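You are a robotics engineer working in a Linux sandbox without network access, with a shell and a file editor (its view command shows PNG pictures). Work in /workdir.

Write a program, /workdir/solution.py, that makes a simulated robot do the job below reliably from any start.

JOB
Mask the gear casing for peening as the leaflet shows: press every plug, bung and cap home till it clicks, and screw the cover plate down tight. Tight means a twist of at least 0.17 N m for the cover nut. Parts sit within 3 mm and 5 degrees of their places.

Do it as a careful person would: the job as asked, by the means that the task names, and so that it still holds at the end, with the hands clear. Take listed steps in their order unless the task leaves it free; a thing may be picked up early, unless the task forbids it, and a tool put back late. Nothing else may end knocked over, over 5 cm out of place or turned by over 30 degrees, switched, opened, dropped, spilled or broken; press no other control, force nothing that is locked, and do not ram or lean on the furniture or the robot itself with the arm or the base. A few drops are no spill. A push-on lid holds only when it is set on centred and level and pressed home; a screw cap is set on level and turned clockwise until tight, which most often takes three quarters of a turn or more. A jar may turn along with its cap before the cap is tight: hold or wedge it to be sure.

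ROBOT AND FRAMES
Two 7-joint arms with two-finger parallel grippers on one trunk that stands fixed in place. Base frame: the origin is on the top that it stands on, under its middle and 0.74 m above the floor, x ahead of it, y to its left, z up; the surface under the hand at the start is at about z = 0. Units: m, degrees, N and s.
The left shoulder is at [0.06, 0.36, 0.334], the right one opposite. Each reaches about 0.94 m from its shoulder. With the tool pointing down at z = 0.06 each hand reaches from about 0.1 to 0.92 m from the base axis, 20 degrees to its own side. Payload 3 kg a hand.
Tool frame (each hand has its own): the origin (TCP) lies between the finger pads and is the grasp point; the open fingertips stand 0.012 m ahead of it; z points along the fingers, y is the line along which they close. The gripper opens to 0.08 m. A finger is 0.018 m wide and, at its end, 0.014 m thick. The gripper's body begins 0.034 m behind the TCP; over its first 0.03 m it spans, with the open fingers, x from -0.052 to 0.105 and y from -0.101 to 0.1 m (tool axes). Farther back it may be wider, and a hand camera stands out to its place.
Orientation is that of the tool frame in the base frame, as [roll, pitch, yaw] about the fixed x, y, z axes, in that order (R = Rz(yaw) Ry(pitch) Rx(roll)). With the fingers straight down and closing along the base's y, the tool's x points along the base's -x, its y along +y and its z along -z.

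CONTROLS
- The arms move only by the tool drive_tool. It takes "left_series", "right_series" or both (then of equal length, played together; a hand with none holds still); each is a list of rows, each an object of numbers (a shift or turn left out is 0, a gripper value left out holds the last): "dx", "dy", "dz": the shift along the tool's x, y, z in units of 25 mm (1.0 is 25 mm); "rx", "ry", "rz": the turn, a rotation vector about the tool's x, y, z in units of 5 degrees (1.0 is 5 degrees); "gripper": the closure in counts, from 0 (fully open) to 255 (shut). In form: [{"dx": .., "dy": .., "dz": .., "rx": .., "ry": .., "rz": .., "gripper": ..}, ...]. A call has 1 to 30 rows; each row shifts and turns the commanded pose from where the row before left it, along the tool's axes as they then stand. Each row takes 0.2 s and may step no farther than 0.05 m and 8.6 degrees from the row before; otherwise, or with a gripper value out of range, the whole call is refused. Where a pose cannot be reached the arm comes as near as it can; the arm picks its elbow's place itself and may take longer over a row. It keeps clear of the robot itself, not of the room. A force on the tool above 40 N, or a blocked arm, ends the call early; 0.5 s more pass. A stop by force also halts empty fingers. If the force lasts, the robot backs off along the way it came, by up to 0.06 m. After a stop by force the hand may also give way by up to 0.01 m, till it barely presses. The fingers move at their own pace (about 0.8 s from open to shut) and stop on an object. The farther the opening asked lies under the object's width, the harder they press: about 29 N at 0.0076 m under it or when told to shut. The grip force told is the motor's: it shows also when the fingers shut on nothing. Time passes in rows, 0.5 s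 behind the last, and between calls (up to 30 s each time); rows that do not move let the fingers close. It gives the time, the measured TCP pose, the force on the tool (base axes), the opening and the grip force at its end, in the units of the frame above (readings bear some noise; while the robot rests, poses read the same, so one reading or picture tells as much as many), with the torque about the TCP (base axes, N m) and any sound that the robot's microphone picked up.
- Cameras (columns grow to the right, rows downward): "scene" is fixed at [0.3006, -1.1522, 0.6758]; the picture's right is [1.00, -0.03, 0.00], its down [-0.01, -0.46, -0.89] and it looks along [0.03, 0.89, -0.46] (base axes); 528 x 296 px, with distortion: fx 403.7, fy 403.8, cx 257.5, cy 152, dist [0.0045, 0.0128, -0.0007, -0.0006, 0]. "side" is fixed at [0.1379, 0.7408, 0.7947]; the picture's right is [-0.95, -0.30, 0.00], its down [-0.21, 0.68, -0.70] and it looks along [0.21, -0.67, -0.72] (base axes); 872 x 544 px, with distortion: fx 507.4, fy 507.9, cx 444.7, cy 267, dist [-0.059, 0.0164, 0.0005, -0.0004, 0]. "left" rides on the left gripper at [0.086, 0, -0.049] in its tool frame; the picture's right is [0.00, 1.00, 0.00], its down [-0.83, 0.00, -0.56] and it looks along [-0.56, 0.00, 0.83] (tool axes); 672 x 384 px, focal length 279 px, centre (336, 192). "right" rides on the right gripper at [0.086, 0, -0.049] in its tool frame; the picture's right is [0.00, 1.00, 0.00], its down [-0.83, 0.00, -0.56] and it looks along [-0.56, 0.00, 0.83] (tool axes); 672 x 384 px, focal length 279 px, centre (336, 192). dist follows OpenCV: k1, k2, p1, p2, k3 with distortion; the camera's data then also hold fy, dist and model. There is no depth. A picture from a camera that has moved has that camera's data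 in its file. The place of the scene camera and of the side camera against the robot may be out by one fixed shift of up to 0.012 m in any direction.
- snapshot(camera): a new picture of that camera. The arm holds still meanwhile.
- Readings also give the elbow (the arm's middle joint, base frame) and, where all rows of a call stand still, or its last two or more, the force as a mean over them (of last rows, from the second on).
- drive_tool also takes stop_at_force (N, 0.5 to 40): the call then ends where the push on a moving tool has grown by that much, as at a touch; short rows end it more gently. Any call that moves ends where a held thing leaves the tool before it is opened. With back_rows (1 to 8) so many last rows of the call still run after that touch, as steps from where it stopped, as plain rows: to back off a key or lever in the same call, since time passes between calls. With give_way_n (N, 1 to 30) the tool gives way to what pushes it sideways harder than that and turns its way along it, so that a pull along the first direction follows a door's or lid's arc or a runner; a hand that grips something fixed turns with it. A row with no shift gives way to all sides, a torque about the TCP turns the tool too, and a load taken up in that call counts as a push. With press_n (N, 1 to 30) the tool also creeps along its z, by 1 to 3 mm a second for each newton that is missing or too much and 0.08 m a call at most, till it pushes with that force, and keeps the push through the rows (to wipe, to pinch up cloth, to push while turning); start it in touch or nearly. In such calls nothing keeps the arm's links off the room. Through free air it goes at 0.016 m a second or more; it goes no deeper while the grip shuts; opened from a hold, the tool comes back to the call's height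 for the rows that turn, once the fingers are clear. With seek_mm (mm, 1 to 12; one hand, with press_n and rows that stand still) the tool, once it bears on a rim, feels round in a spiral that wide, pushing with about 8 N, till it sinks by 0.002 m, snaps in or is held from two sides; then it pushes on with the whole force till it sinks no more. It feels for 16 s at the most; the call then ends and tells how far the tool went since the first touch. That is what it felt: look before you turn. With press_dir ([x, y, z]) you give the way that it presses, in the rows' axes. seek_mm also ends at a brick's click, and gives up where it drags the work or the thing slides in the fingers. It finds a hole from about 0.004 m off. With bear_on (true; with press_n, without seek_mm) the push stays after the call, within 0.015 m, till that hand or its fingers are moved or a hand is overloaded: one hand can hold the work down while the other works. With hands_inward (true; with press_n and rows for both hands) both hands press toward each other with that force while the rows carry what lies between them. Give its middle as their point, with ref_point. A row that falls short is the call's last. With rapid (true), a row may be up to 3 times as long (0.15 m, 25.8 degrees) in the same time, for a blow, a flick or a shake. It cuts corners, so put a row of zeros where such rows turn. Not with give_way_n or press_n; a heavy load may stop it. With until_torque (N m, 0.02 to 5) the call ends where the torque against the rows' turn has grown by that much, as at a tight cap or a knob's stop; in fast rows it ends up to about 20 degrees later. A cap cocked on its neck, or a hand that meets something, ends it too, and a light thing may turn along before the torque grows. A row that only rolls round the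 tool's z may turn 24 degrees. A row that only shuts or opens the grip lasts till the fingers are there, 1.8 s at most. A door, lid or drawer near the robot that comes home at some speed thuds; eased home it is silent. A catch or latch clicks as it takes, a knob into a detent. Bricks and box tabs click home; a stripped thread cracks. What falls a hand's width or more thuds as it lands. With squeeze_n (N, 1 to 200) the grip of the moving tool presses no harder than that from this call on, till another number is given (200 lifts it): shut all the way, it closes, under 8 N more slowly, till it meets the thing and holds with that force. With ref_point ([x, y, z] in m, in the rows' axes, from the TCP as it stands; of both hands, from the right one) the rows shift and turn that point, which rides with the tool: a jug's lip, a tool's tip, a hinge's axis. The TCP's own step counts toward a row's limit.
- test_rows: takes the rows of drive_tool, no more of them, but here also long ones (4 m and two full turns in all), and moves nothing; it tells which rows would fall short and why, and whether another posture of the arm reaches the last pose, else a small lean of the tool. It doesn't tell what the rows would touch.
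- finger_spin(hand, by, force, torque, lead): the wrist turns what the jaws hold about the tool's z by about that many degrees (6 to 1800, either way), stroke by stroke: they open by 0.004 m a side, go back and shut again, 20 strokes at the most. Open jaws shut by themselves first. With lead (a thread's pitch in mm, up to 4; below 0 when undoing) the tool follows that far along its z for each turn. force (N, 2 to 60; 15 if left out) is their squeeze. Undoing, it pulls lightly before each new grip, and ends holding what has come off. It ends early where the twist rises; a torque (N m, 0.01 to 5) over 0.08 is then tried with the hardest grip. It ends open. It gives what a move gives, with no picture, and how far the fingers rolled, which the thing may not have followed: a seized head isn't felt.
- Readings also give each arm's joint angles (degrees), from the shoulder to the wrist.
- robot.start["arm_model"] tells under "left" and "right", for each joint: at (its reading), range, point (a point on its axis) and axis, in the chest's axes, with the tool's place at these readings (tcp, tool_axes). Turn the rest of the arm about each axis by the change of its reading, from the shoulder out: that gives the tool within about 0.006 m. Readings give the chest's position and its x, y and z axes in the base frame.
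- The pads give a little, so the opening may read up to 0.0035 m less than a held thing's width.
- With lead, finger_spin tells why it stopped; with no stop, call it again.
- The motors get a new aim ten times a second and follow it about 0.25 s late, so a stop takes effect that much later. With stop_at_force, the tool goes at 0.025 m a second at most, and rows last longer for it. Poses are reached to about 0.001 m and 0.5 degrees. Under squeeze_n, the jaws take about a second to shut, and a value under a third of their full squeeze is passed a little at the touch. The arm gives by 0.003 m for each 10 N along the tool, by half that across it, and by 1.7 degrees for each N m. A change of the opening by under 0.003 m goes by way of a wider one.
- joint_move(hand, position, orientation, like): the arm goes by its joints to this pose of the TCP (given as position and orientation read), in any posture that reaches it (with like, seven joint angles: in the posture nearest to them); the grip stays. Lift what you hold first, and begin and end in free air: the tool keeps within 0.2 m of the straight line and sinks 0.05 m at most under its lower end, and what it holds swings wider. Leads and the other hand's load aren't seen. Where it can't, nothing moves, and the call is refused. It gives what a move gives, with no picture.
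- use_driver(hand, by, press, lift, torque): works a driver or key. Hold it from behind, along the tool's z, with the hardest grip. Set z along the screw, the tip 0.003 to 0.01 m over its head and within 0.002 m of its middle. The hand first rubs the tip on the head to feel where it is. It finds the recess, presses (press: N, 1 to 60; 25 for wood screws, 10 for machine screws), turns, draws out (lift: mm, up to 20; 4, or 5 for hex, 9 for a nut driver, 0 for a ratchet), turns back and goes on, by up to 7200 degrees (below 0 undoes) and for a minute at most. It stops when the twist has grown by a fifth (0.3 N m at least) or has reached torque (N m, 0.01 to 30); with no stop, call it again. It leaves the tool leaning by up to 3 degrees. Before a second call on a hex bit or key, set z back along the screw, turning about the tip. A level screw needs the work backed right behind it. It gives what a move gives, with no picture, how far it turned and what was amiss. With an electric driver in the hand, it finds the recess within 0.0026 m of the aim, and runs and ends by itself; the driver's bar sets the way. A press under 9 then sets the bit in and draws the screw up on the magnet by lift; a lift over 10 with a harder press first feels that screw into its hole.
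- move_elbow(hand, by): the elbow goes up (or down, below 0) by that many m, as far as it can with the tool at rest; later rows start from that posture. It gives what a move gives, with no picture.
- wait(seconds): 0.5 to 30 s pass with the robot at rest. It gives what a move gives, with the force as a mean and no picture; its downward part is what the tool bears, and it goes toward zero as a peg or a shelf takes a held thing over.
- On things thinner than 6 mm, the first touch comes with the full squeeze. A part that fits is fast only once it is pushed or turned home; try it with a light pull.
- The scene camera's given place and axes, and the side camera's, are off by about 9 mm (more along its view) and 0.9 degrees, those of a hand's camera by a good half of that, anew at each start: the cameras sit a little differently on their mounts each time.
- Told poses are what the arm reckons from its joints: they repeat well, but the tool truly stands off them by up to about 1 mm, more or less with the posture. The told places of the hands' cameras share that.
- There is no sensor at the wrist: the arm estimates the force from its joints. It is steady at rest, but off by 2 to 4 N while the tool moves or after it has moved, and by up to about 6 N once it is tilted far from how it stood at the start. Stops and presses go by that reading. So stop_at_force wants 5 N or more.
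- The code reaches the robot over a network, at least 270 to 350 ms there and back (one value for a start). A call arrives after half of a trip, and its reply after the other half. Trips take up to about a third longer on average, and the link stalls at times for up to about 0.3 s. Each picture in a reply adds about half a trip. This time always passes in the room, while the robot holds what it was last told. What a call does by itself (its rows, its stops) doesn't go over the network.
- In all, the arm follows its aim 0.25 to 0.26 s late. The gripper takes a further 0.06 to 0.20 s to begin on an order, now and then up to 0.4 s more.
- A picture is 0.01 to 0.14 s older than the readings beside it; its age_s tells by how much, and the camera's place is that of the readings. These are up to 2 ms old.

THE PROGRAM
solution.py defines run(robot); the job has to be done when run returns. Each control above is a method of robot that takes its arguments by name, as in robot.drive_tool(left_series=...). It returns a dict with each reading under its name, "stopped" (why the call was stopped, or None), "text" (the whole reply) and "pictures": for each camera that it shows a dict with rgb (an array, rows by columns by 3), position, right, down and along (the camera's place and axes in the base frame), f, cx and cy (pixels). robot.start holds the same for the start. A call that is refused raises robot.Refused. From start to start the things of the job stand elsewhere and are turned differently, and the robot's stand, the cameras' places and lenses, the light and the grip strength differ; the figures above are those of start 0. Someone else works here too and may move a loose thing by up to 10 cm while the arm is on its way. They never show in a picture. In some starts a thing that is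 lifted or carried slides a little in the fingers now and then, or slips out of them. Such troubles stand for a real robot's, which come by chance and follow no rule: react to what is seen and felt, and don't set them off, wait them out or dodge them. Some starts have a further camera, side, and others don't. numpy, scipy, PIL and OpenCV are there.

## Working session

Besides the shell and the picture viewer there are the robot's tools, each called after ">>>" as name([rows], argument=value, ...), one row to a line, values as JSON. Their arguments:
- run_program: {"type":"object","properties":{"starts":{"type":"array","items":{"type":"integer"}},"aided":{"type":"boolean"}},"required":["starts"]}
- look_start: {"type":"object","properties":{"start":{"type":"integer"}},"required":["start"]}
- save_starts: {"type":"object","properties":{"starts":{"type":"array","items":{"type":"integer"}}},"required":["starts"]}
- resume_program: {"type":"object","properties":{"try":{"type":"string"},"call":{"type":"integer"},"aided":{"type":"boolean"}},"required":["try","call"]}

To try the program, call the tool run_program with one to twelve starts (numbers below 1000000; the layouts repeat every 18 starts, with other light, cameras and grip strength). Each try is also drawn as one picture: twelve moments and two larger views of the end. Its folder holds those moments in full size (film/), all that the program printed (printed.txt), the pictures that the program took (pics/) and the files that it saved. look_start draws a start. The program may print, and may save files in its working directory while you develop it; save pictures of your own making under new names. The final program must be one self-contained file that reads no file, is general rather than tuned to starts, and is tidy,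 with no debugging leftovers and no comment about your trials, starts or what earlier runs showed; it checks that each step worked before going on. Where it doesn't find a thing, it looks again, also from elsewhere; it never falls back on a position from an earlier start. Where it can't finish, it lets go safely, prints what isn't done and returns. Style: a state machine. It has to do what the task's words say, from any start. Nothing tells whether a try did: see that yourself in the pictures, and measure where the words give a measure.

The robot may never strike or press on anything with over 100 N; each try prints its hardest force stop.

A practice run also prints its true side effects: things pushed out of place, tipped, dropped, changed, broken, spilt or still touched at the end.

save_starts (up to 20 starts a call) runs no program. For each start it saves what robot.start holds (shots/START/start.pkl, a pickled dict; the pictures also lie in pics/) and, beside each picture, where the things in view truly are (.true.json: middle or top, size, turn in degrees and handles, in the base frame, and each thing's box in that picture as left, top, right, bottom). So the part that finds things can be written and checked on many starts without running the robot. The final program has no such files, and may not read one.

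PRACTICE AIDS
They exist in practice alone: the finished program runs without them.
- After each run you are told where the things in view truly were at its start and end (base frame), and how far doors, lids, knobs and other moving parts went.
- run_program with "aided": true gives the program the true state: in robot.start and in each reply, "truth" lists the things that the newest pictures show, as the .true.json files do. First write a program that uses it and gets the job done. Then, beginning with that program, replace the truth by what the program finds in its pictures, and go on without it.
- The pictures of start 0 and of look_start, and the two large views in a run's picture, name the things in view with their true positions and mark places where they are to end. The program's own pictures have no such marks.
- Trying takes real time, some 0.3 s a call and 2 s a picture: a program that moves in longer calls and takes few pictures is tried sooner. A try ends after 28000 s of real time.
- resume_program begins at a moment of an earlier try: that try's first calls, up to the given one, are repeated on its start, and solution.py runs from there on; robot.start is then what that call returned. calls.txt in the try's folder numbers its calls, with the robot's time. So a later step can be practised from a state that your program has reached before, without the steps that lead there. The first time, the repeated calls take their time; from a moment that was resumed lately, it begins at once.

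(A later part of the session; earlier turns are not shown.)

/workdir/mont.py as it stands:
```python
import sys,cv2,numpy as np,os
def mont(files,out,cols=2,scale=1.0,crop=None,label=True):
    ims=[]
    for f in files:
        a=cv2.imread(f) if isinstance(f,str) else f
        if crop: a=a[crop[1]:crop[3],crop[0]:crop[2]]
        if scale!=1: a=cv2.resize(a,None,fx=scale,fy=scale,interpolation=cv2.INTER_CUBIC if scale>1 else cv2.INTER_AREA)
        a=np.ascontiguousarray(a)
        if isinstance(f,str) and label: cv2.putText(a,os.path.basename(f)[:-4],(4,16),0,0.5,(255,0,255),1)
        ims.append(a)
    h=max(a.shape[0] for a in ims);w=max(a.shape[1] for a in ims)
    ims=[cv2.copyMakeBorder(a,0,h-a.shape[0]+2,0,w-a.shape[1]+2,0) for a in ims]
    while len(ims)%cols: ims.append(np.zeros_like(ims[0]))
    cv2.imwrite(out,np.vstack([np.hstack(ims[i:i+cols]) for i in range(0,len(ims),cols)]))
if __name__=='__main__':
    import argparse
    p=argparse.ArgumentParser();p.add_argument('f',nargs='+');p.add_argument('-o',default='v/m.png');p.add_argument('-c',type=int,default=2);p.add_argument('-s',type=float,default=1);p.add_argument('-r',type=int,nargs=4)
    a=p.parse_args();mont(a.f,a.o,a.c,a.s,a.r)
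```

```bash
cd /workdir && ls && wc -l src/*.py && cat dev.py
```

```text
all.txt
ba.npy
ba.py
base.py
dev.py
exp.py
mkexp.sh
mont.py
pics
runs
shots
show.py
solution.py
src
start0
t1.py
t2.py
t3.py
t4.py
t5.py
t_arm.py
tri.py
v
   99 src/a_geo.py
  102 src/b_arm.py
  113 src/c_things.py
  265 src/d_camera.py
  169 src/e_shapes.py
  302 src/f_room.py
 1050 total
import glob,pickle,json,sys,time
_src=''.join(open(f).read() for f in sorted(glob.glob('/workdir/src/*.py')))
open('/workdir/v/all_src.py','w').write(_src)
exec(compile(_src,'/workdir/v/all_src.py','exec'))
from mont import mont
np.set_printoptions(suppress=True,precision=2,linewidth=170)
def tool_of(d,h): return Pose(np.array(d[h+'_position']),Rotation.from_euler('xyz',d[h+'_orientation'],degrees=True).as_matrix())
def load_old(files,s):
    st=pickle.load(open(f'/workdir/shots/{s}/start.pkl','rb'))
    cams={h:Camera(h,st['pictures'][h],tool_of(st,h)) for h in HANDS}
    V=[]
    for f in files:
        for d in pickle.load(open(f,'rb')):
            h=d['cam']
            if h not in HANDS: continue
            t=tool_of(d,h); c=Camera(h,d['pic'],Pose(np.zeros(3),np.eye(3))).told.then(cams[h].told.inverse())
            t=Pose(t.p,c.R)
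            V.append(View(cams[h],t,d[h+'_gripper_width'],d['pic']['rgb']))
    return cams,V
def load_cal(s,extra=()):
    cams,V=load_old([f'/workdir/runs/010_start{s}/log.pkl',*extra],s)
    p,R,m=pickle.load(open('/workdir/v/cal.pkl','rb'))[s]
    for h in HANDS: cams[h].mount=Pose(*m[h])
    return cams,V,Pose(p,R)
def outline_on(rgb,mask,col=(255,0,255),s=1):
    a=cv2.resize(rgb,None,fx=s,fy=s,interpolation=cv2.INTER_CUBIC) if s!=1 else rgb.copy()
    m=cv2.resize(mask.astype(np.float32),None,fx=s,fy=s,interpolation=cv2.INTER_LINEAR)>0.5
    cs,_=cv2.findContours(m.astype(np.uint8),cv2.RETR_LIST,cv2.CHAIN_APPROX_NONE); cv2.drawContours(a,cs,-1,col,1); return a
def bgr(a): return np.ascontiguousarray(a[...,::-1])
def truth(s):
    T={}
    for f in glob.glob(f'/workdir/shots/{s}/pics/*.true.json'):
        for t in json.load(open(f))['things']: T[(t['name'],tuple(t['centre']))]=t
    return list(T.values())
KIND={k.name:k for k in KINDS}
def rect(v,z,x0,x1,y0,y1,k=2,origin=(0,0),grid=20):
    X,Y=np.meshgrid(np.arange(x0,x1,1/k),np.arange(y0,y1,1/k),indexing='ij')
    px,d=v.project(np.stack([X/1000+origin[0],Y/1000+origin[1],X*0+z/1000],-1))
    a=cv2.remap(bgr(v.rgb),px[...,0].astype(np.float32),px[...,1].astype(np.float32),cv2.INTER_CUBIC)
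    for x in range(-1000,1000,grid):
        if x0<=x<x1: a[int((x-x0)*k),::4]=(255,0,255); cv2.putText(a,str(x),(0,int((x-x0)*k)),0,0.35,(0,255,255))
        if y0<=x<y1: a[::4,int((x-y0)*k)]=(255,0,255); cv2.putText(a,str(x),(int((x-y0)*k),10),0,0.3,(0,255,255))
    return a
def compare(room,s):
    T=truth(s);used=set();out=[]
    for t in T:
        c=[(np.linalg.norm(p.pose.p-t['centre']),i) for i,p in enumerate(room.loose) if p.kind.name==t['name']]
        d,i=min(c) if c else (1,None)
        if d>0.02: out.append(f"MISS {t['name']} {t['centre']} t{t['tilt']}"); continue
        used.add(i);p=room.loose[i];e=(p.pose.p-t['centre'])*1000
        if d>0.0035 or abs(p.tilt-t['tilt'])>6: out.append(f"{t['name']} {t['centre']} e{np.round(e,1)} t{t['tilt']}/{p.tilt:.0f} n{len(p.sights)}")
    for i,p in enumerate(room.loose):
        if i not in used: out.append(f"extra {p.kind.name} {np.round(p.pose.p*1000)} t{p.tilt:.0f} n{len(p.sights)}")
    return out
def hpic(room,h=None):
    h=room.heights() if h is None else h
    return cv2.applyColorMap(np.uint8(np.clip(np.sqrt(np.maximum(h,0)/0.2),0,1)*255),cv2.COLORMAP_TURBO)
```

```bash
cd /workdir && cat src/a_geo.py src/b_arm.py src/c_things.py
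```

```text
"""Masks a gear casing for peening, in the order of the leaflet.

The two hand cameras find the casing, the parts and what stands around them.
A planner picks hand, grip and posture for each part; a state machine then
fetches it, sets it on, drives it home and checks the result.

Lengths are in metres and angles in degrees, in the robot's base frame.
"""
from dataclasses import dataclass, field
from functools import cached_property, lru_cache
from itertools import product

import cv2
import numpy as np
from scipy.ndimage import distance_transform_edt, map_coordinates
from scipy.optimize import least_squares, minimize
from scipy.spatial.transform import Rotation

# --------------------------------------------------------------- geometry

MM = 0.001
UP = np.array([0.0, 0.0, 1.0])
HANDS = ("left", "right")
TOOL_DOWN = np.diag([-1.0, 1.0, -1.0])


def turn(axis, degrees):
    """Rotation matrices about x, y or z (axis 0, 1, 2), for one angle or many."""
    angle = np.radians(np.asarray(degrees, float))
    i, j = (axis + 1) % 3, (axis + 2) % 3
    rot = np.zeros(angle.shape + (3, 3))
    rot[..., axis, axis] = 1
    rot[..., i, i] = rot[..., j, j] = np.cos(angle)
    rot[..., j, i] = np.sin(angle)
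    rot[..., i, j] = -np.sin(angle)
    return rot


def from_rotvec(vector):
    return cv2.Rodrigues(np.asarray(vector, float))[0]


def to_rotvec(rot):
    return Rotation.from_matrix(rot).as_rotvec()


def unit(vector):
    return vector / np.linalg.norm(vector, axis=-1, keepdims=True)


def angle_between(a, b):
    return float(np.degrees(np.arccos(np.clip(unit(a) @ unit(b), -1, 1))))


def wrap(degrees):
    return (degrees + 180) % 360 - 180


def heading(vector):
    return float(np.degrees(np.arctan2(vector[1], vector[0])))


def across(axis):
    """Two unit vectors at right angles to the axis and to each other."""
    x, y, z = axis
    first = unit(np.array([-y, x, 0.0]) if abs(z) < 0.7 else np.array([z, 0.0, -x]))
    a, b, c = first
    return first, np.array([y * c - z * b, z * a - x * c, x * b - y * a])


def pointing_down(yaw, tilt=0.0):
    """Tool axes with the fingers down; a positive tilt raises the camera."""
    return turn(2, yaw) @ TOOL_DOWN @ turn(1, tilt)


@dataclass
class Pose:
    p: np.ndarray
    R: np.ndarray

    def place(self, points):
        return np.asarray(points) @ self.R.T + self.p

    def local(self, points):
        return (np.asarray(points) - self.p) @ self.R

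    def shifted(self, shift):
        return Pose(self.p + shift, self.R)

    def then(self, other):
        return Pose(self.place(other.p), self.R @ other.R)

    def inverse(self):
        return Pose(-self.p @ self.R, self.R.T)


def flat_pose(x, y, yaw, z=0.0):
    return Pose(np.array([x, y, z], float), turn(2, yaw))


# ------------------------------------------------------------- kinematics

UPPER_ARM, FOREARM, ELBOW_OFFSET = 0.316, 0.384, 0.0825
WRIST_TO_TCP = np.array([-0.088, 0.0, 0.207])
JOINT_AXES = (2, 1, 2, 1, 2, 1, 2)
# From each joint to the next one, with the right arm stretched upright.
JOINT_STEPS = np.array([[0, 0, 0], [0, 0, 0], [0, 0, 0], [ELBOW_OFFSET, 0, UPPER_ARM],
                        [-ELBOW_OFFSET, 0, FOREARM], [0, 0, 0], WRIST_TO_TCP])
# Balls that fill the right arm: joint (from 0) that carries it, x, y, z, radius in mm.
ARM_BALLS = np.array([
    [0, 0, 0, -165, 58], [0, 0, -10, -115, 58], [0, 0, -35, -60, 60], [0, 0, -68, 0, 62],
    [1, 0, 68, 0, 62], [1, 0, 35, 60, 60], [1, 0, 10, 115, 58], [1, 0, 0, 170, 58],
    [2, 0, 0, 220, 58], [2, 35, 28, 270, 56], [2, 82, 55, 316, 57],
    [3, 0, -55, 0, 57], [3, -45, -25, 45, 56], [3, -82, 0, 95, 58],
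    [4, 0, 0, -240, 56], [4, 0, 35, -185, 46], [4, 0, 70, -130, 38], [4, 0, 82, -70, 40],
    [4, 0, 78, 0, 53], [4, 0, 35, 0, 52],
    [5, 0, 0, 0, 52], [5, -88, 0, -35, 47], [5, -88, 0, 20, 47],
    [6, 0, 0, -130, 46], [6, 0, 50, -122, 34],
    [6, 0, 0, -88, 36], [6, 0, 38, -85, 34], [6, 0, -38, -85, 34],
    [6, 0, 75, -82, 30], [6, 0, -75, -82, 30], [6, 0, 80, -55, 24], [6, 0, -80, -55, 24],
    [6, 0, 40, -55, 24], [6, 0, -40, -55, 24], [6, 0, 0, -55, 24],
    [6, 88, 0, -52, 24], [6, 60, 0, -85, 18],
    [6, 0, 22, -20, 16], [6, 0, -22, -20, 16], [6, 0, 16, 0, 13], [6, 0, -16, 0, 13]])
BALL_JOINT = ARM_BALLS[:, 0]
BALL_RADIUS = ARM_BALLS[:, 4] * MM
# Balls that fill an arm's foot, from the point under the shoulder, and the camera mast.
FOOT_BALLS = MM * np.array([
    [0, 0, 15, 74], [0, 0, 65, 68], [0, 0, 115, 62], [-80, 0, 45, 72],
    [-35, 45, 10, 50], [-35, -45, 10, 50], [-100, 40, 10, 50], [-100, -40, 10, 50]])
MAST_BALLS = MM * np.array(
    [[0, 0, 25, 54], [45, 0, 92, 30], [0, 0, 85, 42], [-50, 0, 92, 32], [-90, 0, 92, 32]]
    + [[-0.22 * (z - 100), 0, z, 26] for z in range(130, 1000, 35)])


class Arm:
    """Forward and inverse kinematics of one arm; the left is the right one mirrored."""

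    def __init__(self, hand, model, chest):
        self.side = 1.0 if hand == "left" else -1.0
        self.mirror = np.array([1.0, -self.side, 1.0])
        self.shoulder = np.array(model["point"][0]) + chest
        self.low, self.high = np.array(model["range"]).T
        self.foot = FOOT_BALLS + np.r_[self.shoulder[:2], 0, 0]

    def _frames(self, joints):
        rot = np.broadcast_to(np.eye(3), (len(joints), 3, 3))
        at = np.zeros((len(joints), 3))
        for i, axis in enumerate(JOINT_AXES):
            if i < 6:
                at = at + rot @ JOINT_STEPS[i]
                rot = rot @ turn(axis, joints[:, i])
            else:
                at = at + rot @ WRIST_TO_TCP
                rot = rot @ turn(axis, joints[:, i])
            yield at, rot

    def tool(self, joints):
        *_, (at, rot) = self._frames(np.asarray(joints, float)[None])
        return Pose(at[0] * self.mirror + self.shoulder,
                    rot[0] * np.outer(self.mirror, self.mirror))

    def balls(self, joints):
        """Centres of the arm's balls for each row of joint angles."""
        centres = [at[:, None] + (rot @ (ARM_BALLS[BALL_JOINT == i, 1:4].T * MM)).transpose(0, 2, 1)
                   for i, (at, rot) in enumerate(self._frames(np.atleast_2d(joints)))]
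        return np.concatenate(centres, axis=1) * self.mirror + self.shoulder

    def postures(self, pose, step=3.0):
        """Postures that reach the pose, by last joint and branch, and their margin to the stops.

        The margin is negative where a posture doesn't exist.
        """
        q7 = np.tile(np.arange(self.low[6] + 2, self.high[6] - 1, step), 2)
        link6 = (pose.R * np.outer(self.mirror, self.mirror)) @ turn(2, -q7)
        wrist = (pose.p - self.shoulder) * self.mirror - link6 @ WRIST_TO_TCP
        upper, fore = JOINT_STEPS[3], JOINT_STEPS[4]
        bend = ((wrist ** 2).sum(1) - upper @ upper - fore @ fore) / (
            2 * np.linalg.norm(upper) * np.linalg.norm(fore))
        q4 = angle_between(upper, fore) + np.degrees(np.arccos(np.clip(bend, -1, 1)))
        in4 = turn(1, -q4) @ upper + fore
        x, y, z = np.einsum("nij,ni->jn", link6, wrist)
        spread = in4[:, 2] / np.hypot(x, z)
        branch = np.repeat([1, -1], len(q7) // 2)
        q6 = branch * np.arccos(np.clip(spread, -1, 1)) - np.arctan2(x, z)
        q5 = wrap(np.degrees(np.arctan2(0, in4[:, 0])
                             - np.arctan2(y, x * np.cos(q6) + z * np.sin(q6))))
        q6 = wrap(np.degrees(q6) - 70) + 70
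        link3 = link6 @ turn(1, -q6) @ turn(2, -q5) @ turn(1, -q4)
        q1 = np.degrees(np.arctan2(link3[:, 1, 2], link3[:, 0, 2]))
        q2 = np.degrees(np.arccos(np.clip(link3[:, 2, 2], -1, 1)))
        q3 = np.degrees(np.arctan2(link3[:, 2, 1], -link3[:, 2, 0]))
        joints = np.vstack([np.c_[q1, q2, q3, q4, q5, q6, q7],
                            np.c_[wrap(q1 + 180), -q2, wrap(q3 + 180), q4, q5, q6, q7]])
        margin = np.minimum(joints - self.low, self.high - joints).min(1)
        margin[np.tile((abs(bend) > 1) | (abs(spread) > 1), 2)] = -1
        return joints, margin



# A finger from its tip up: z, half of its breadth, and its inner and outer face from the pad.
FINGER_SHAPE = MM * np.array([[12, 9, 0, 14.5], [-12, 10, 0, 18], [-18, 11, 0, 27], [-44, 12, 12, 48]])


# ----------------------------------------------------- parts and casing

@dataclass(frozen=True, eq=False)
class Kind:
    """A kind of part. Its own frame has z along its axis, from the end that goes in first."""
    name: str
    colour: str
    rings: np.ndarray      # from, to and radius of the cylinders that make it up
    grip_from: float       # the fingers stay above this height on it
    seated: float          # height of its lower end when it is home
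    lying: tuple = ()      # tilts at which it can lie on a level surface

    @property
    def length(self):
        return self.rings[-1, 1]

    @property
    def radius(self):
        return self.rings[:, 2].max()

    @property
    def width(self):
        """The width where it is gripped."""
        return 2 * self.rings[np.argmax(self.rings[:, 1] - self.rings[:, 0]), 2]


def kind_in_mm(name, colour, rings, grip_from, seated, lying=()):
    return Kind(name, colour, np.array(rings) * MM, grip_from * MM, seated * MM, lying)


PLATE_HALF = np.array([23, 51, 5]) * MM
PLATE = kind_in_mm("cover plate", "black", [[0, 10, 23]], 0, 62)
NUT = kind_in_mm("cover nut", "gold", [[0, 3.3, 6], [3.3, 14.8, 12.2]], 0, 72, (90,))
SMALL_BUNG = kind_in_mm("small bung", "orange", [[0, 10, 13.5], [10, 13.6, 20], [13.6, 32, 9.1], [32, 33, 8]],
                        13.6, 52, (57, 120))
LARGE_BUNG = kind_in_mm("large bung", "green", [[0, 10, 19.6], [10, 13.6, 26], [13.6, 32, 9.1], [32, 33, 8]],
                        13.6, 52, (57, 132))
WIDE_PLUG = kind_in_mm("wide plug", "blue", [[0, 3, 6.1], [3, 10, 7.1], [10, 13.6, 11.5], [13.6, 33, 8]],
                       13.6, 52, (65, 101))
STUD_CAP = kind_in_mm("stud cap", "gold", [[0, 20.5, 7.5], [20.5, 22, 6]], 0, 56, (90,))
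SMALL_PLUG = kind_in_mm("small plug", "red", [[0, 3, 2.6], [3, 10, 3.7], [10, 13.6, 8], [13.6, 32, 6], [32, 33, 5]],
                        13.6, 52, (62, 96))

# The leaflet's steps in order, with the places in the casing's frame (mm) and each hole's radius.
LEAFLET = [
    (PLATE, [(0, -92.5)], 0),
    (NUT, [(-34.5, -92.5), (34.5, -92.5)], 0),
    (SMALL_BUNG, [(0, -13)], 14.75),
    (LARGE_BUNG, [(0, 67)], 20.7),
    (WIDE_PLUG, [(-23, 127), (23, 127)], 7.1),
    (STUD_CAP, [(-70.3, -36.4), (70.3, -36.4), (-70.3, 73.4), (70.3, 73.4)], 0),
    (SMALL_PLUG, [(-73, -127), (73, -127), (-74, 21), (74, 21), (-72, 127), (72, 127)], 3.85)]
KINDS = [kind for kind, _, _ in LEAFLET]
HOLE_EDGE_Z, WINDOW_Z = 60.4 * MM, 61.6 * MM
WINDOW_HALF = np.array([21.7, 12.7]) * MM


@dataclass(eq=False)
class Seat:
    """A place on the casing where one part belongs."""
    kind: Kind
    at: np.ndarray
    hole: float
    filled: bool = False
    done: bool = False
    tries: int = 0

    def outline(self):
        """Points on the edge of the dark opening here, and the way outward from each."""
        if self.kind is PLATE:
            ways = np.repeat([[1, 0, 0], [-1, 0, 0], [0, 1, 0], [0, -1, 0]], 6, axis=0)
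            along = ways[:, [1, 0, 2]] * np.tile(np.linspace(-0.65, 0.65, 6), 4)[:, None]
            return (ways + along) * np.r_[WINDOW_HALF, 0] + np.r_[self.at[:2], WINDOW_Z], ways
        count = 0 if not self.hole else 16 if self.hole < 10 * MM else 28
        ways = turn(2, np.arange(count) * 360 / max(count, 1))[:, :, 0]
        return ways * self.hole + np.r_[self.at[:2], HOLE_EDGE_Z], ways


def make_seats():
    return [Seat(kind, np.array([x * MM, y * MM, kind.seated]), hole * MM)
            for kind, places, hole in LEAFLET for x, y in places]


def block(half_x, half_y, top, x=0, y=0):
    """An upright block from sizes in mm, as its outline and the height of its top."""
    corners = np.array([[1, 1, 0], [-1, 1, 0], [-1, -1, 0], [1, -1, 0]]) * [half_x, half_y, 0]
    return (corners + [x, y, 0]) * MM, top * MM


def post(radius, top, x=0, y=0):
    return (turn(2, np.arange(0, 360, 20))[:, :, 0] * radius + [x, y, 0]) * MM, top * MM


def places_of(kind):
    return LEAFLET[KINDS.index(kind)][1]


CASING_SHAPE = (
    [block(109, 164, 10), block(100, 153, 19), block(91, 144, 52), block(51, 22, 62, 0, -92.5),
     block(12, 165, 31), post(22, 62, *places_of(SMALL_BUNG)[0]), post(28, 62, *places_of(LARGE_BUNG)[0])]
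    + [post(7, 16, x, y) for x in (-99, 99) for y in (-153, 153)]
    + [post(3, 82, *place) for place in places_of(NUT)]
    + [post(13, 62, *place) for place in places_of(WIDE_PLUG)]
    + [post(*size, *place) for place in places_of(STUD_CAP) for size in ((9.5, 56), (4, 74))]
    + [post(9.5, 62, *place) for place in places_of(SMALL_PLUG)])
TRAY_SHAPE = ([block(124, 114, 4)] + [block(2.5, 114, 9.5, x, 0) for x in (-122, 122)]
              + [block(124, 2.5, 9.5, 0, y) for y in (-112, 112)])
RACK_SHAPE = ([block(74.5, 71.5, 12)] + [post(8, 22, x, y) for x in (-48.5, -2) for y in (-46, 0, 46)]
              + [post(11.5, 22, 48, y) for y in (-29, 29)])
# The leaflet leans back from its lower edge, which lies along the y of its frame.
STAND_SHAPE = [block(100 - x / 2, 212, min(12 + 1.75 * x, 275), 100 + x / 2) for x in range(0, 160, 2)]
```

```bash
cd /workdir && cat src/d_camera.py src/e_shapes.py
```

```text
# ---------------------------------------------------------------- cameras

BENCH = np.array([[0.0, -0.80], [0.80, 0.95]])   # corners of the area that is searched
MAT_COLOUR = np.array([0.70, 1.0, 0.94])
# Hue from and to, and least saturation, once the picture is balanced on the mat.
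COLOURS = {"red": (-15, 15, 0.45), "orange": (15, 31, 0.48), "gold": (31, 72, 0.40),
           "green": (95, 143, 0.36), "blue": (200, 240, 0.48)}
CELL = 2 * MM
BENCH_SHAPE = tuple(np.round((BENCH[1] - BENCH[0]) / CELL).astype(int))


def cell_to_xy(cell):
    return BENCH[0] + np.asarray(cell) * CELL


def within(point, radius):
    """The bench's cells that lie so near to a point."""
    rows, columns = np.ogrid[:BENCH_SHAPE[0], :BENCH_SHAPE[1]]
    row, column = (point[:2] - BENCH[0]) / CELL
    return np.hypot(rows - row, columns - column) * CELL < radius


def grown(mask, pixels):
    """A mask widened by so many pixels, or narrowed by a number below 0."""
    disc = cv2.getStructuringElement(cv2.MORPH_ELLIPSE, (2 * abs(pixels) + 1,) * 2)
    return (cv2.dilate if pixels > 0 else cv2.erode)(mask.astype(np.uint8), disc) > 0


def mean_near(image, weight, blur):
    """The weighted mean of an image round each pixel."""
    weight = weight.astype(np.float32).reshape(weight.shape + (1,) * (image.ndim - 2))
    total = cv2.GaussianBlur(weight, (0, 0), blur).reshape(weight.shape)
    return cv2.GaussianBlur(image * weight, (0, 0), blur) / (total + 1e-6)


def without_specks(mask):
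    """The mask with its small holes filled."""
    _, labels, stats, _ = cv2.connectedComponentsWithStats((~mask).astype(np.uint8), connectivity=4)
    return mask | (stats[:, cv2.CC_STAT_AREA] < 1200)[labels]


class Camera:
    """A hand camera; its mount in the tool frame is the told one until it is calibrated."""

    def __init__(self, hand, picture, tool):
        axes = np.array([picture["right"], picture["down"], picture["along"]]).T
        told = Pose(np.array(picture["position"]), Rotation.from_matrix(axes).as_matrix())
        self.hand = hand
        self.told = self.mount = tool.inverse().then(told)
        self.f = picture["f"]
        self.balance = np.ones(3)
        self.centre = np.array([picture["cx"], picture["cy"]]) - 0.5

    def project(self, tool, points):
        """Pixels and depths of points."""
        local = tool.then(self.mount).local(points)
        depth = local[..., 2]
        return local[..., :2] / np.maximum(depth, 1e-3)[..., None] * self.f + self.centre, depth


class View:
    """A picture of a hand camera, with the hand's pose and opening."""

    def __init__(self, camera, tool, opening, rgb):
        self.camera, self.tool, self.opening, self.rgb = camera, tool, opening, rgb
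        self.shade = np.log(cv2.GaussianBlur(rgb.mean(2, dtype=np.float32), (0, 0), 0.6) + 25)
        self.mat, self.masks = self._segment()
        self._covers, self._blinds = {}, {}

    @property
    def clear(self):
        return 1 - self.fingers(3 * MM)

    @cached_property
    def plate_shade(self):
        """Shades in which the mat counts as bright, so that the plate is dark on every ground."""
        red, green, _ = cv2.split(cv2.GaussianBlur(self.rgb * np.float32(self.camera.balance), (0, 0), 0.7))
        return np.log(green + 2.5 * np.maximum(green - red, 0) + 25)

    def black(self):
        """A mask of what is colourless and darker than the mat."""
        green = cv2.GaussianBlur(self.rgb[..., 1], (0, 0), 1.0)
        level = np.median(green[self.mat]) if self.mat.mean() > 0.02 else 100
        return (green < 0.92 * level) & ~self.mat & ~np.any(list(self.masks.values()), axis=0)

    def _segment(self):
        """Masks of the mat and of each colour of part."""
        rgb = cv2.GaussianBlur(self.rgb.astype(np.float32), (0, 0), 0.6)
        red, green, blue = rgb.transpose(2, 0, 1)
        teal = (green > 1.2 * red) & (blue > 1.05 * red) & (green > 0.9 * blue) & (green > 40)
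        if teal.mean() > 0.08:
            self.camera.balance = MAT_COLOUR / np.median(rgb[teal] / green[teal, None], axis=0)
        rgb *= self.camera.balance.astype(np.float32)
        hue, saturation, value = cv2.split(cv2.cvtColor(rgb / 255, cv2.COLOR_RGB2HSV))
        hue = (hue + 30) % 360 - 30
        hue[(self.rgb[..., 0] > 250) & (hue > 31) & (hue < 36)] = 30     # glare shifts orange
        masks = {name: (hue >= low) & (hue < high) & (saturation > least) & (value * saturation > 0.06)
                 for name, (low, high, least) in COLOURS.items()}
        for name in ("orange", "gold"):                 # these also form fringes round other parts
            masks[name] &= grown(grown(masks[name], -1), 2)
        masks["gold"] = without_specks(masks["gold"])
        return (abs(hue - 168) < 22) & (saturation > 0.15) & (value > 0.08), masks

    def cover(self, colour):
        """How much of each pixel the colour covers, and the points of its outline."""
        if colour not in self._covers:
            mask, rgb = self.masks[colour], self.rgb.astype(np.float32)
            core, near = grown(mask, -1), grown(mask, 2)
            rgb -= 0.7 * rgb.mean(2, keepdims=True)
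            back = mean_near(rgb, ~near + 1e-3 * ~mask, 2.0)
            step = mean_near(rgb, core + 0.05 * mask, 1.0) - back
            share = ((rgb - back) * step).sum(2) / ((step ** 2).sum(2) + 1e-3)
            share = np.where(core, 1, np.clip(share, 0, 1) * near).astype(np.float32)
            points = []
            for way, (a, b) in zip(np.eye(2), ((share[:, :-1], share[:, 1:]), (share[:-1], share[1:]))):
                at = np.nonzero((a > 0.5) != (b > 0.5))
                points.append(np.c_[at[::-1]] + np.outer((0.5 - a[at]) / (b[at] - a[at]), way))
            self._covers[colour] = share.astype(np.float16), np.vstack(points)
        return self._covers[colour]

    def blind(self, colour, pixels):
        """Which of these pixels say nothing of a part of that colour."""
        if colour not in self._blinds:
            others = np.any([mask for name, mask in self.masks.items() if name != colour], axis=0)
            dark = grown(grown(self.rgb.max(2) < 24, -1), 2) & ~self.masks[colour]
            self._blinds[colour] = grown(others, 1) | dark | (self.fingers(MM) > 0)
        return map_coordinates(self._blinds[colour].view(np.uint8), pixels.T[::-1], order=0, cval=1) > 0

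    @property
    def pose(self):
        return self.tool.then(self.camera.mount)

    def project(self, points):
        return self.camera.project(self.tool, points)

    def rays(self, pixels):
        flat = (np.asarray(pixels) - self.camera.centre) / self.camera.f
        return unit(np.concatenate([flat, np.ones(flat.shape[:-1] + (1,))], -1) @ self.pose.R.T)

    def fingers(self, spare=0.0):
        """A mask of where the hand's own fingers show."""
        mask = np.zeros(self.shade.shape, np.uint8)
        for side in (-1, 1):
            for lower, upper in zip(FINGER_SHAPE, FINGER_SHAPE[1:]):
                corners = [[x * (half + spare), side * (self.opening / 2 + y), z + spare]
                           for z, half, inner, outer in (lower, upper)
                           for x in (-1, 1) for y in (inner - spare, outer + spare)]
                pixels, _ = self.project(self.tool.place(corners))
                cv2.fillConvexPoly(mask, cv2.convexHull(np.round(pixels).astype(np.int32)), 1)
        return mask

    def from_above(self, image, z, outside=0.0):
        """An image of this view's size, redrawn on the bench's cells at that height."""
        cam, pose = self.camera, self.pose
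        lens = np.array([[cam.f, 0, cam.centre[0]], [0, cam.f, cam.centre[1]], [0, 0, 1]])
        cells = np.c_[[0, CELL, 0], [CELL, 0, 0], np.r_[BENCH[0], z] - pose.p]
        warp = lens @ pose.R.T @ cells
        plan = cv2.warpPerspective(np.asarray(image, np.float32), warp, BENCH_SHAPE[::-1],
                                   flags=cv2.INTER_LINEAR | cv2.WARP_INVERSE_MAP, borderValue=outside)
        rows, columns = np.ogrid[:BENCH_SHAPE[0], :BENCH_SHAPE[1]]
        plan[warp[2, 0] * columns + warp[2, 1] * rows + warp[2, 2] < 0.02] = outside
        return plan

    def shows(self, points):
        """Which points lie in the picture, clear of the fingers."""
        pixels, depth = self.project(points)
        return (map_coordinates(self.clear, pixels.T[::-1], order=0) > 0) & (depth > 0.02)

    def edges(self, points, ways, reach, shade):
        """Where the shade turns from dark to bright near these points, going along their ways.

        Gives which points have such an edge, its pixels and its normals.
        """
        pixels, _ = self.project(points)
        tangent = unit(self.project(points + np.cross(UP, ways) * 0.1 * MM)[0] - pixels + 1e-9)
        normal = tangent[:, ::-1] * [-1, 1]
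        normal *= np.sign(((self.project(points + ways * MM)[0] - pixels) * normal).sum(1))[:, None]
        steps = np.arange(-reach, reach + 0.01, 0.25)
        line = pixels[:, None] + normal[:, None] * steps[:, None]
        rise = np.gradient(map_coordinates(shade, line.T[::-1], order=1, mode="nearest").T, axis=1)
        best = rise.argmax(1)
        found = self.shows(points) & (best > 0) & (best < len(steps) - 1) & (rise.max(1) > 0.015)
        return found, line[np.arange(len(best)), best][found], normal[found]


# ------------------------------------------ finding the casing, calibration

def open_edges(seats):
    """Edge points of all openings that are still open, and their ways outward."""
    outlines = [seat.outline() for seat in seats if not seat.filled]
    return tuple(np.vstack(column) for column in zip(*outlines))


def contrast_pattern(points, ways, inside=2 * MM, outside=3 * MM):
    """Points on both sides of an outline, and weights that answer to a dark inside."""
    return (np.vstack([points - ways * inside, points + ways * outside]),
            np.repeat([-1.0, 1.0], len(points)) / len(points))


def search(maps, pattern, yaws, allowed=1.0):
    """The pose on the bench at which a pattern answers best in one of the maps, and how well."""
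    points, weights = pattern
    half = int(np.linalg.norm(points[:, :2], axis=1).max() / CELL) + 2
    best, found = -np.inf, None
    for yaw in yaws:
        kernel = np.zeros((2 * half + 1,) * 2, np.float32)
        cells = np.round(points @ turn(2, yaw).T / CELL).astype(int) + half
        np.add.at(kernel, (cells[:, 0], cells[:, 1]), weights)
        for plan in maps:
            scores = cv2.filter2D(plan, -1, kernel, borderType=cv2.BORDER_CONSTANT) * allowed
            cell = np.unravel_index(scores.argmax(), scores.shape)
            if scores[cell] > best:
                best, found = float(scores[cell]), flat_pose(*cell_to_xy(cell), yaw)
    return found, best


def shade_map(view, z=HOLE_EDGE_Z, shade=None):
    """The view's shades on the bench's cells at that height; what it doesn't show is left even."""
    shown = view.from_above(view.clear, z)
    shade = view.from_above(view.shade if shade is None else shade, z)
    return np.clip(shade - mean_near(shade, shown, 8), -0.4, 0.4) * (shown > 0.99)


def find_casing(views, seats):
    """The casing's rough pose, or None."""
    pose, score = search([shade_map(view) for view in views],
                         contrast_pattern(*open_edges(seats)), range(-180, 180, 5))
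    return pose if score > 0.25 else None


def calibrate(views, seats, casing):
    """Fits the cameras' mounts and the casing's pose to the edges of its openings.

    Gives the pose and the median misfit in pixels.
    """
    cameras = list({view.camera.hand: view.camera for view in views}.values())
    points, ways = open_edges(seats)
    guesses = {}
    for view in views:
        guess, score = search([shade_map(view)], contrast_pattern(points, ways),
                              [heading(casing.R[:, 0])], within(casing.p, 0.04))
        if score > 0.15:
            guesses[view] = guess

    def apply(values):
        for camera, change in zip(cameras, values[3:].reshape(-1, 6)):
            camera.mount = camera.told.then(
                Pose(change[:3] * MM, from_rotvec(np.radians(change[3:] / 10))))
        return flat_pose(values[0] * MM, values[1] * MM, values[2])

    def misfit(values, seen):
        placed = apply(values).place(points)
        return np.concatenate([((view.project(placed[found])[0] - pixels) * normal).sum(1)
                               for view, (found, pixels, normal) in seen.items()] + [values[3:] * 0.1])

    values = np.r_[casing.p[:2] / MM, heading(casing.R[:, 0]), np.zeros(6 * len(cameras))]
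    for reach in (5, 4, 3, 2, 2):
        seen = {view: view.edges(guess.place(points), ways @ guess.R.T, reach, view.shade)
                for view, guess in guesses.items()}
        fit = least_squares(misfit, values, args=(seen,), loss="soft_l1", f_scale=0.5, max_nfev=30)
        values = fit.x
        guesses = dict.fromkeys(guesses, apply(values))
    return apply(values), float(np.median(abs(fit.fun)))


# ------------------------------------------------ fitting parts to pictures

@dataclass
class Sight:
    """Rays that graze a part's outline, with how far each may be off and how much it counts."""
    eyes: np.ndarray
    rays: np.ndarray
    errors: np.ndarray
    weights: np.ndarray

    @staticmethod
    def of(view, pixels, point):
        """Each view counts as eight rays, however many it has."""
        pixels = pixels[::len(pixels) // 160 + 1]
        count, eye = len(pixels), view.pose.p
        error = 3.2 * MM * np.linalg.norm(point - eye)
        return Sight(np.tile(eye, (count, 1)), view.rays(pixels), np.full(count, error),
                     np.full(count, 8 / max(count, 30)))

    @staticmethod
    def joined(sights):
        return Sight(*(np.concatenate(column) for column in zip(*(vars(s).values() for s in sights))))

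    def only(self, chosen):
        return Sight(*(column[chosen] for column in vars(self).values()))


@dataclass(eq=False)
class Part:
    """A part, by the pose of its middle, and the sights that this pose rests on."""
    kind: Kind
    pose: Pose
    sights: list = field(default_factory=list)
    tries: int = 0

    @property
    def axis(self):
        return self.pose.R[:, 2]

    @property
    def tilt(self):
        return angle_between(self.axis, UP)

    def skin(self):
        return self.pose.place(skin_of(self.kind))

    def misses(self, view, pixels):
        rays = view.rays(pixels)
        return misses(self.kind, self.pose.p, self.axis, np.broadcast_to(view.pose.p, rays.shape), rays)


def pose_along(middle, axis):
    return Pose(np.array(middle), np.column_stack([*across(axis), axis]))


def box_skin(low, high, spacing):
    """Points on the faces of a box."""
    lines = [np.linspace(a, b, int(np.ceil((b - a) / spacing)) + 1) for a, b in zip(low, high)]
    points = np.stack(np.meshgrid(*lines), -1).reshape(-1, 3)
    return points[((points == low) | (points == high)).any(1)]


@lru_cache
def skin_of(kind):
    """Points on a part's surface, from its middle."""
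    if kind is PLATE:
        return box_skin(-PLATE_HALF, PLATE_HALF, MM)
    circles = [(radius, z) for low, high, radius in kind.rings
               for z in np.linspace(low, high, int((high - low) / MM) + 2)]
    circles += [(r, z) for low, high, radius in kind.rings
                for r in np.arange(MM / 2, radius, MM) for z in (low, high)]
    return np.vstack([turn(2, np.linspace(0, 360, int(7 * r / MM) + 2))[:, :, 0] * r
                      + [0, 0, z - kind.length / 2] for r, z in circles])


def lowest_of(kind, axes):
    """How far under its middle a round part reaches."""
    up = axes[..., 2:]
    ends = np.r_[kind.rings[:, 0], kind.rings[:, 1]] - kind.length / 2
    return (np.tile(kind.rings[:, 2], 2) * np.sqrt(np.maximum(1 - up ** 2, 0)) - ends * up).max(-1)


def misses(kind, middles, axes, eyes, rays):
    """By how much each ray misses a round part, for one pose or many; below 0 where it hits."""
    cos = axes @ rays.T
    sin = np.sqrt(np.maximum(1 - cos ** 2, 1e-10))
    side = abs(axes @ np.cross(rays, eyes).T - np.cross(middles, axes) @ rays.T) / sin + 1e-7
    along = (axes @ eyes.T - (axes * middles).sum(-1, keepdims=True)
             - cos * ((eyes * rays).sum(1) - middles @ rays.T)) / sin
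    nearest = np.inf
    for low, high, radius in kind.rings:
        minor = np.maximum(radius * abs(cos), MM)
        straight = np.maximum((high - low) / 2 * sin + radius * abs(cos) - minor, 0)
        beyond = np.maximum(abs(along - (low + high - kind.length) / 2 * sin) - straight, 0) / minor
        size = np.sqrt((side / radius) ** 2 + beyond ** 2)
        slope = np.sqrt((side / radius ** 2) ** 2 + (beyond / minor) ** 2)
        nearest = np.minimum(nearest, size * (size - 1) / slope)
    return nearest


def fit_round(kind, middles, axes, sight, prior, slack=(8, 6, 4, 3, 2, 1.5, 1.5, 1.5, 1.5)):
    """Moves each of several poses of a round part till its outline lies on the sight's rays.

    The prior gives further misfits for poses; slack is what counts as an outlier in each round.
    """
    for allowed in slack:
        first = unit(np.cross(axes, [0.31, 0.53, 0.79]))
        shifts, leans = np.zeros((2, 6) + axes.shape)
        shifts[1:4] = np.eye(3)[:, None] * MM
        leans[4:] = np.array([first, np.cross(axes, first)]) / 15
        moved = middles + 0.05 * shifts, unit(axes + 0.05 * leans)
        outline = misses(kind, *moved, sight.eyes, sight.rays) / sight.errors
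        beliefs = prior(*moved)
        weights = np.c_[sight.weights / (1 + (outline[0] / allowed) ** 2) ** 2,
                        1 / (1 + (beliefs[0] / 3) ** 2)]
        misfit = np.concatenate([outline, beliefs], -1)
        slopes = ((misfit[1:] - misfit[0]) / 0.05).transpose(1, 0, 2)
        weighted = slopes * weights[:, None]
        step = -np.linalg.solve(weighted @ slopes.transpose(0, 2, 1) + 0.02 * np.eye(5),
                                weighted @ misfit[0, :, :, None])[..., 0]
        step /= np.maximum(1, abs(step).max(1, keepdims=True) / 5)
        middles = middles + np.einsum("hk,khi->hi", step, shifts[1:])
        axes = unit(axes + np.einsum("hk,khi->hi", step, leans[1:]))
    return middles, axes


def resting_axes(kind):
    """The ways in which a round part may rest: upright first."""
    lying = [turn(2, np.arange(0, 360, 45)) @ turn(1, tilt)[:, 2] for tilt in kind.lying]
    return np.vstack([UP, *lying, -UP])


def plate_edges(pose, eye):
    """Points on the plate's outline as it shows from there, and the ways outward."""
    ways = np.repeat([[1, 0, 0], [-1, 0, 0], [0, 1, 0], [0, -1, 0]], 12, axis=0)
    points = (ways + ways[:, [1, 0, 2]] * np.tile(np.linspace(-0.88, 0.88, 12), 4)[:, None]) * PLATE_HALF
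    faces_eye = ((pose.local(eye) - points) * ways).sum(1) > 0
    points[:, 2] = np.where(faces_eye, -PLATE_HALF[2], PLATE_HALF[2])
    return points, ways


def fit_plate(views, pose, spread, reaches=(5, 3, 2)):
    """Fits the plate to its edges; spread is how far it may move, in mm and degrees about its axes.

    Gives its pose and the share of its outline that was found there.
    """
    start, values = pose, np.zeros(6)

    def moved(change):
        return start.then(Pose(change[:3] * MM, from_rotvec(np.radians(change[3:]))))

    def misfit(change, seen):
        return np.concatenate([((view.project(moved(change).place(points))[0] - pixels) * normal).sum(1)
                               for view, points, pixels, normal in seen] + [change / spread])

    for reach in reaches:
        seen, shown = [], 0
        for view in views:
            points, ways = plate_edges(pose, view.pose.p)
            scale = view.camera.f * MM / np.linalg.norm(pose.p - view.pose.p)
            found, pixels, normal = view.edges(pose.place(points), ways @ pose.R.T,
                                               reach * max(scale, 0.8), view.plate_shade)
            seen.append((view, points[found], pixels, normal))
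            shown += view.shows(pose.place(points)).sum()
        fit = least_squares(misfit, values, args=(seen,), loss="soft_l1", f_scale=0.5, max_nfev=20)
        values, pose = fit.x, moved(fit.x)
    return pose, (abs(fit.fun[:-6]) < 1.2).sum() / max(shown, 16)
```

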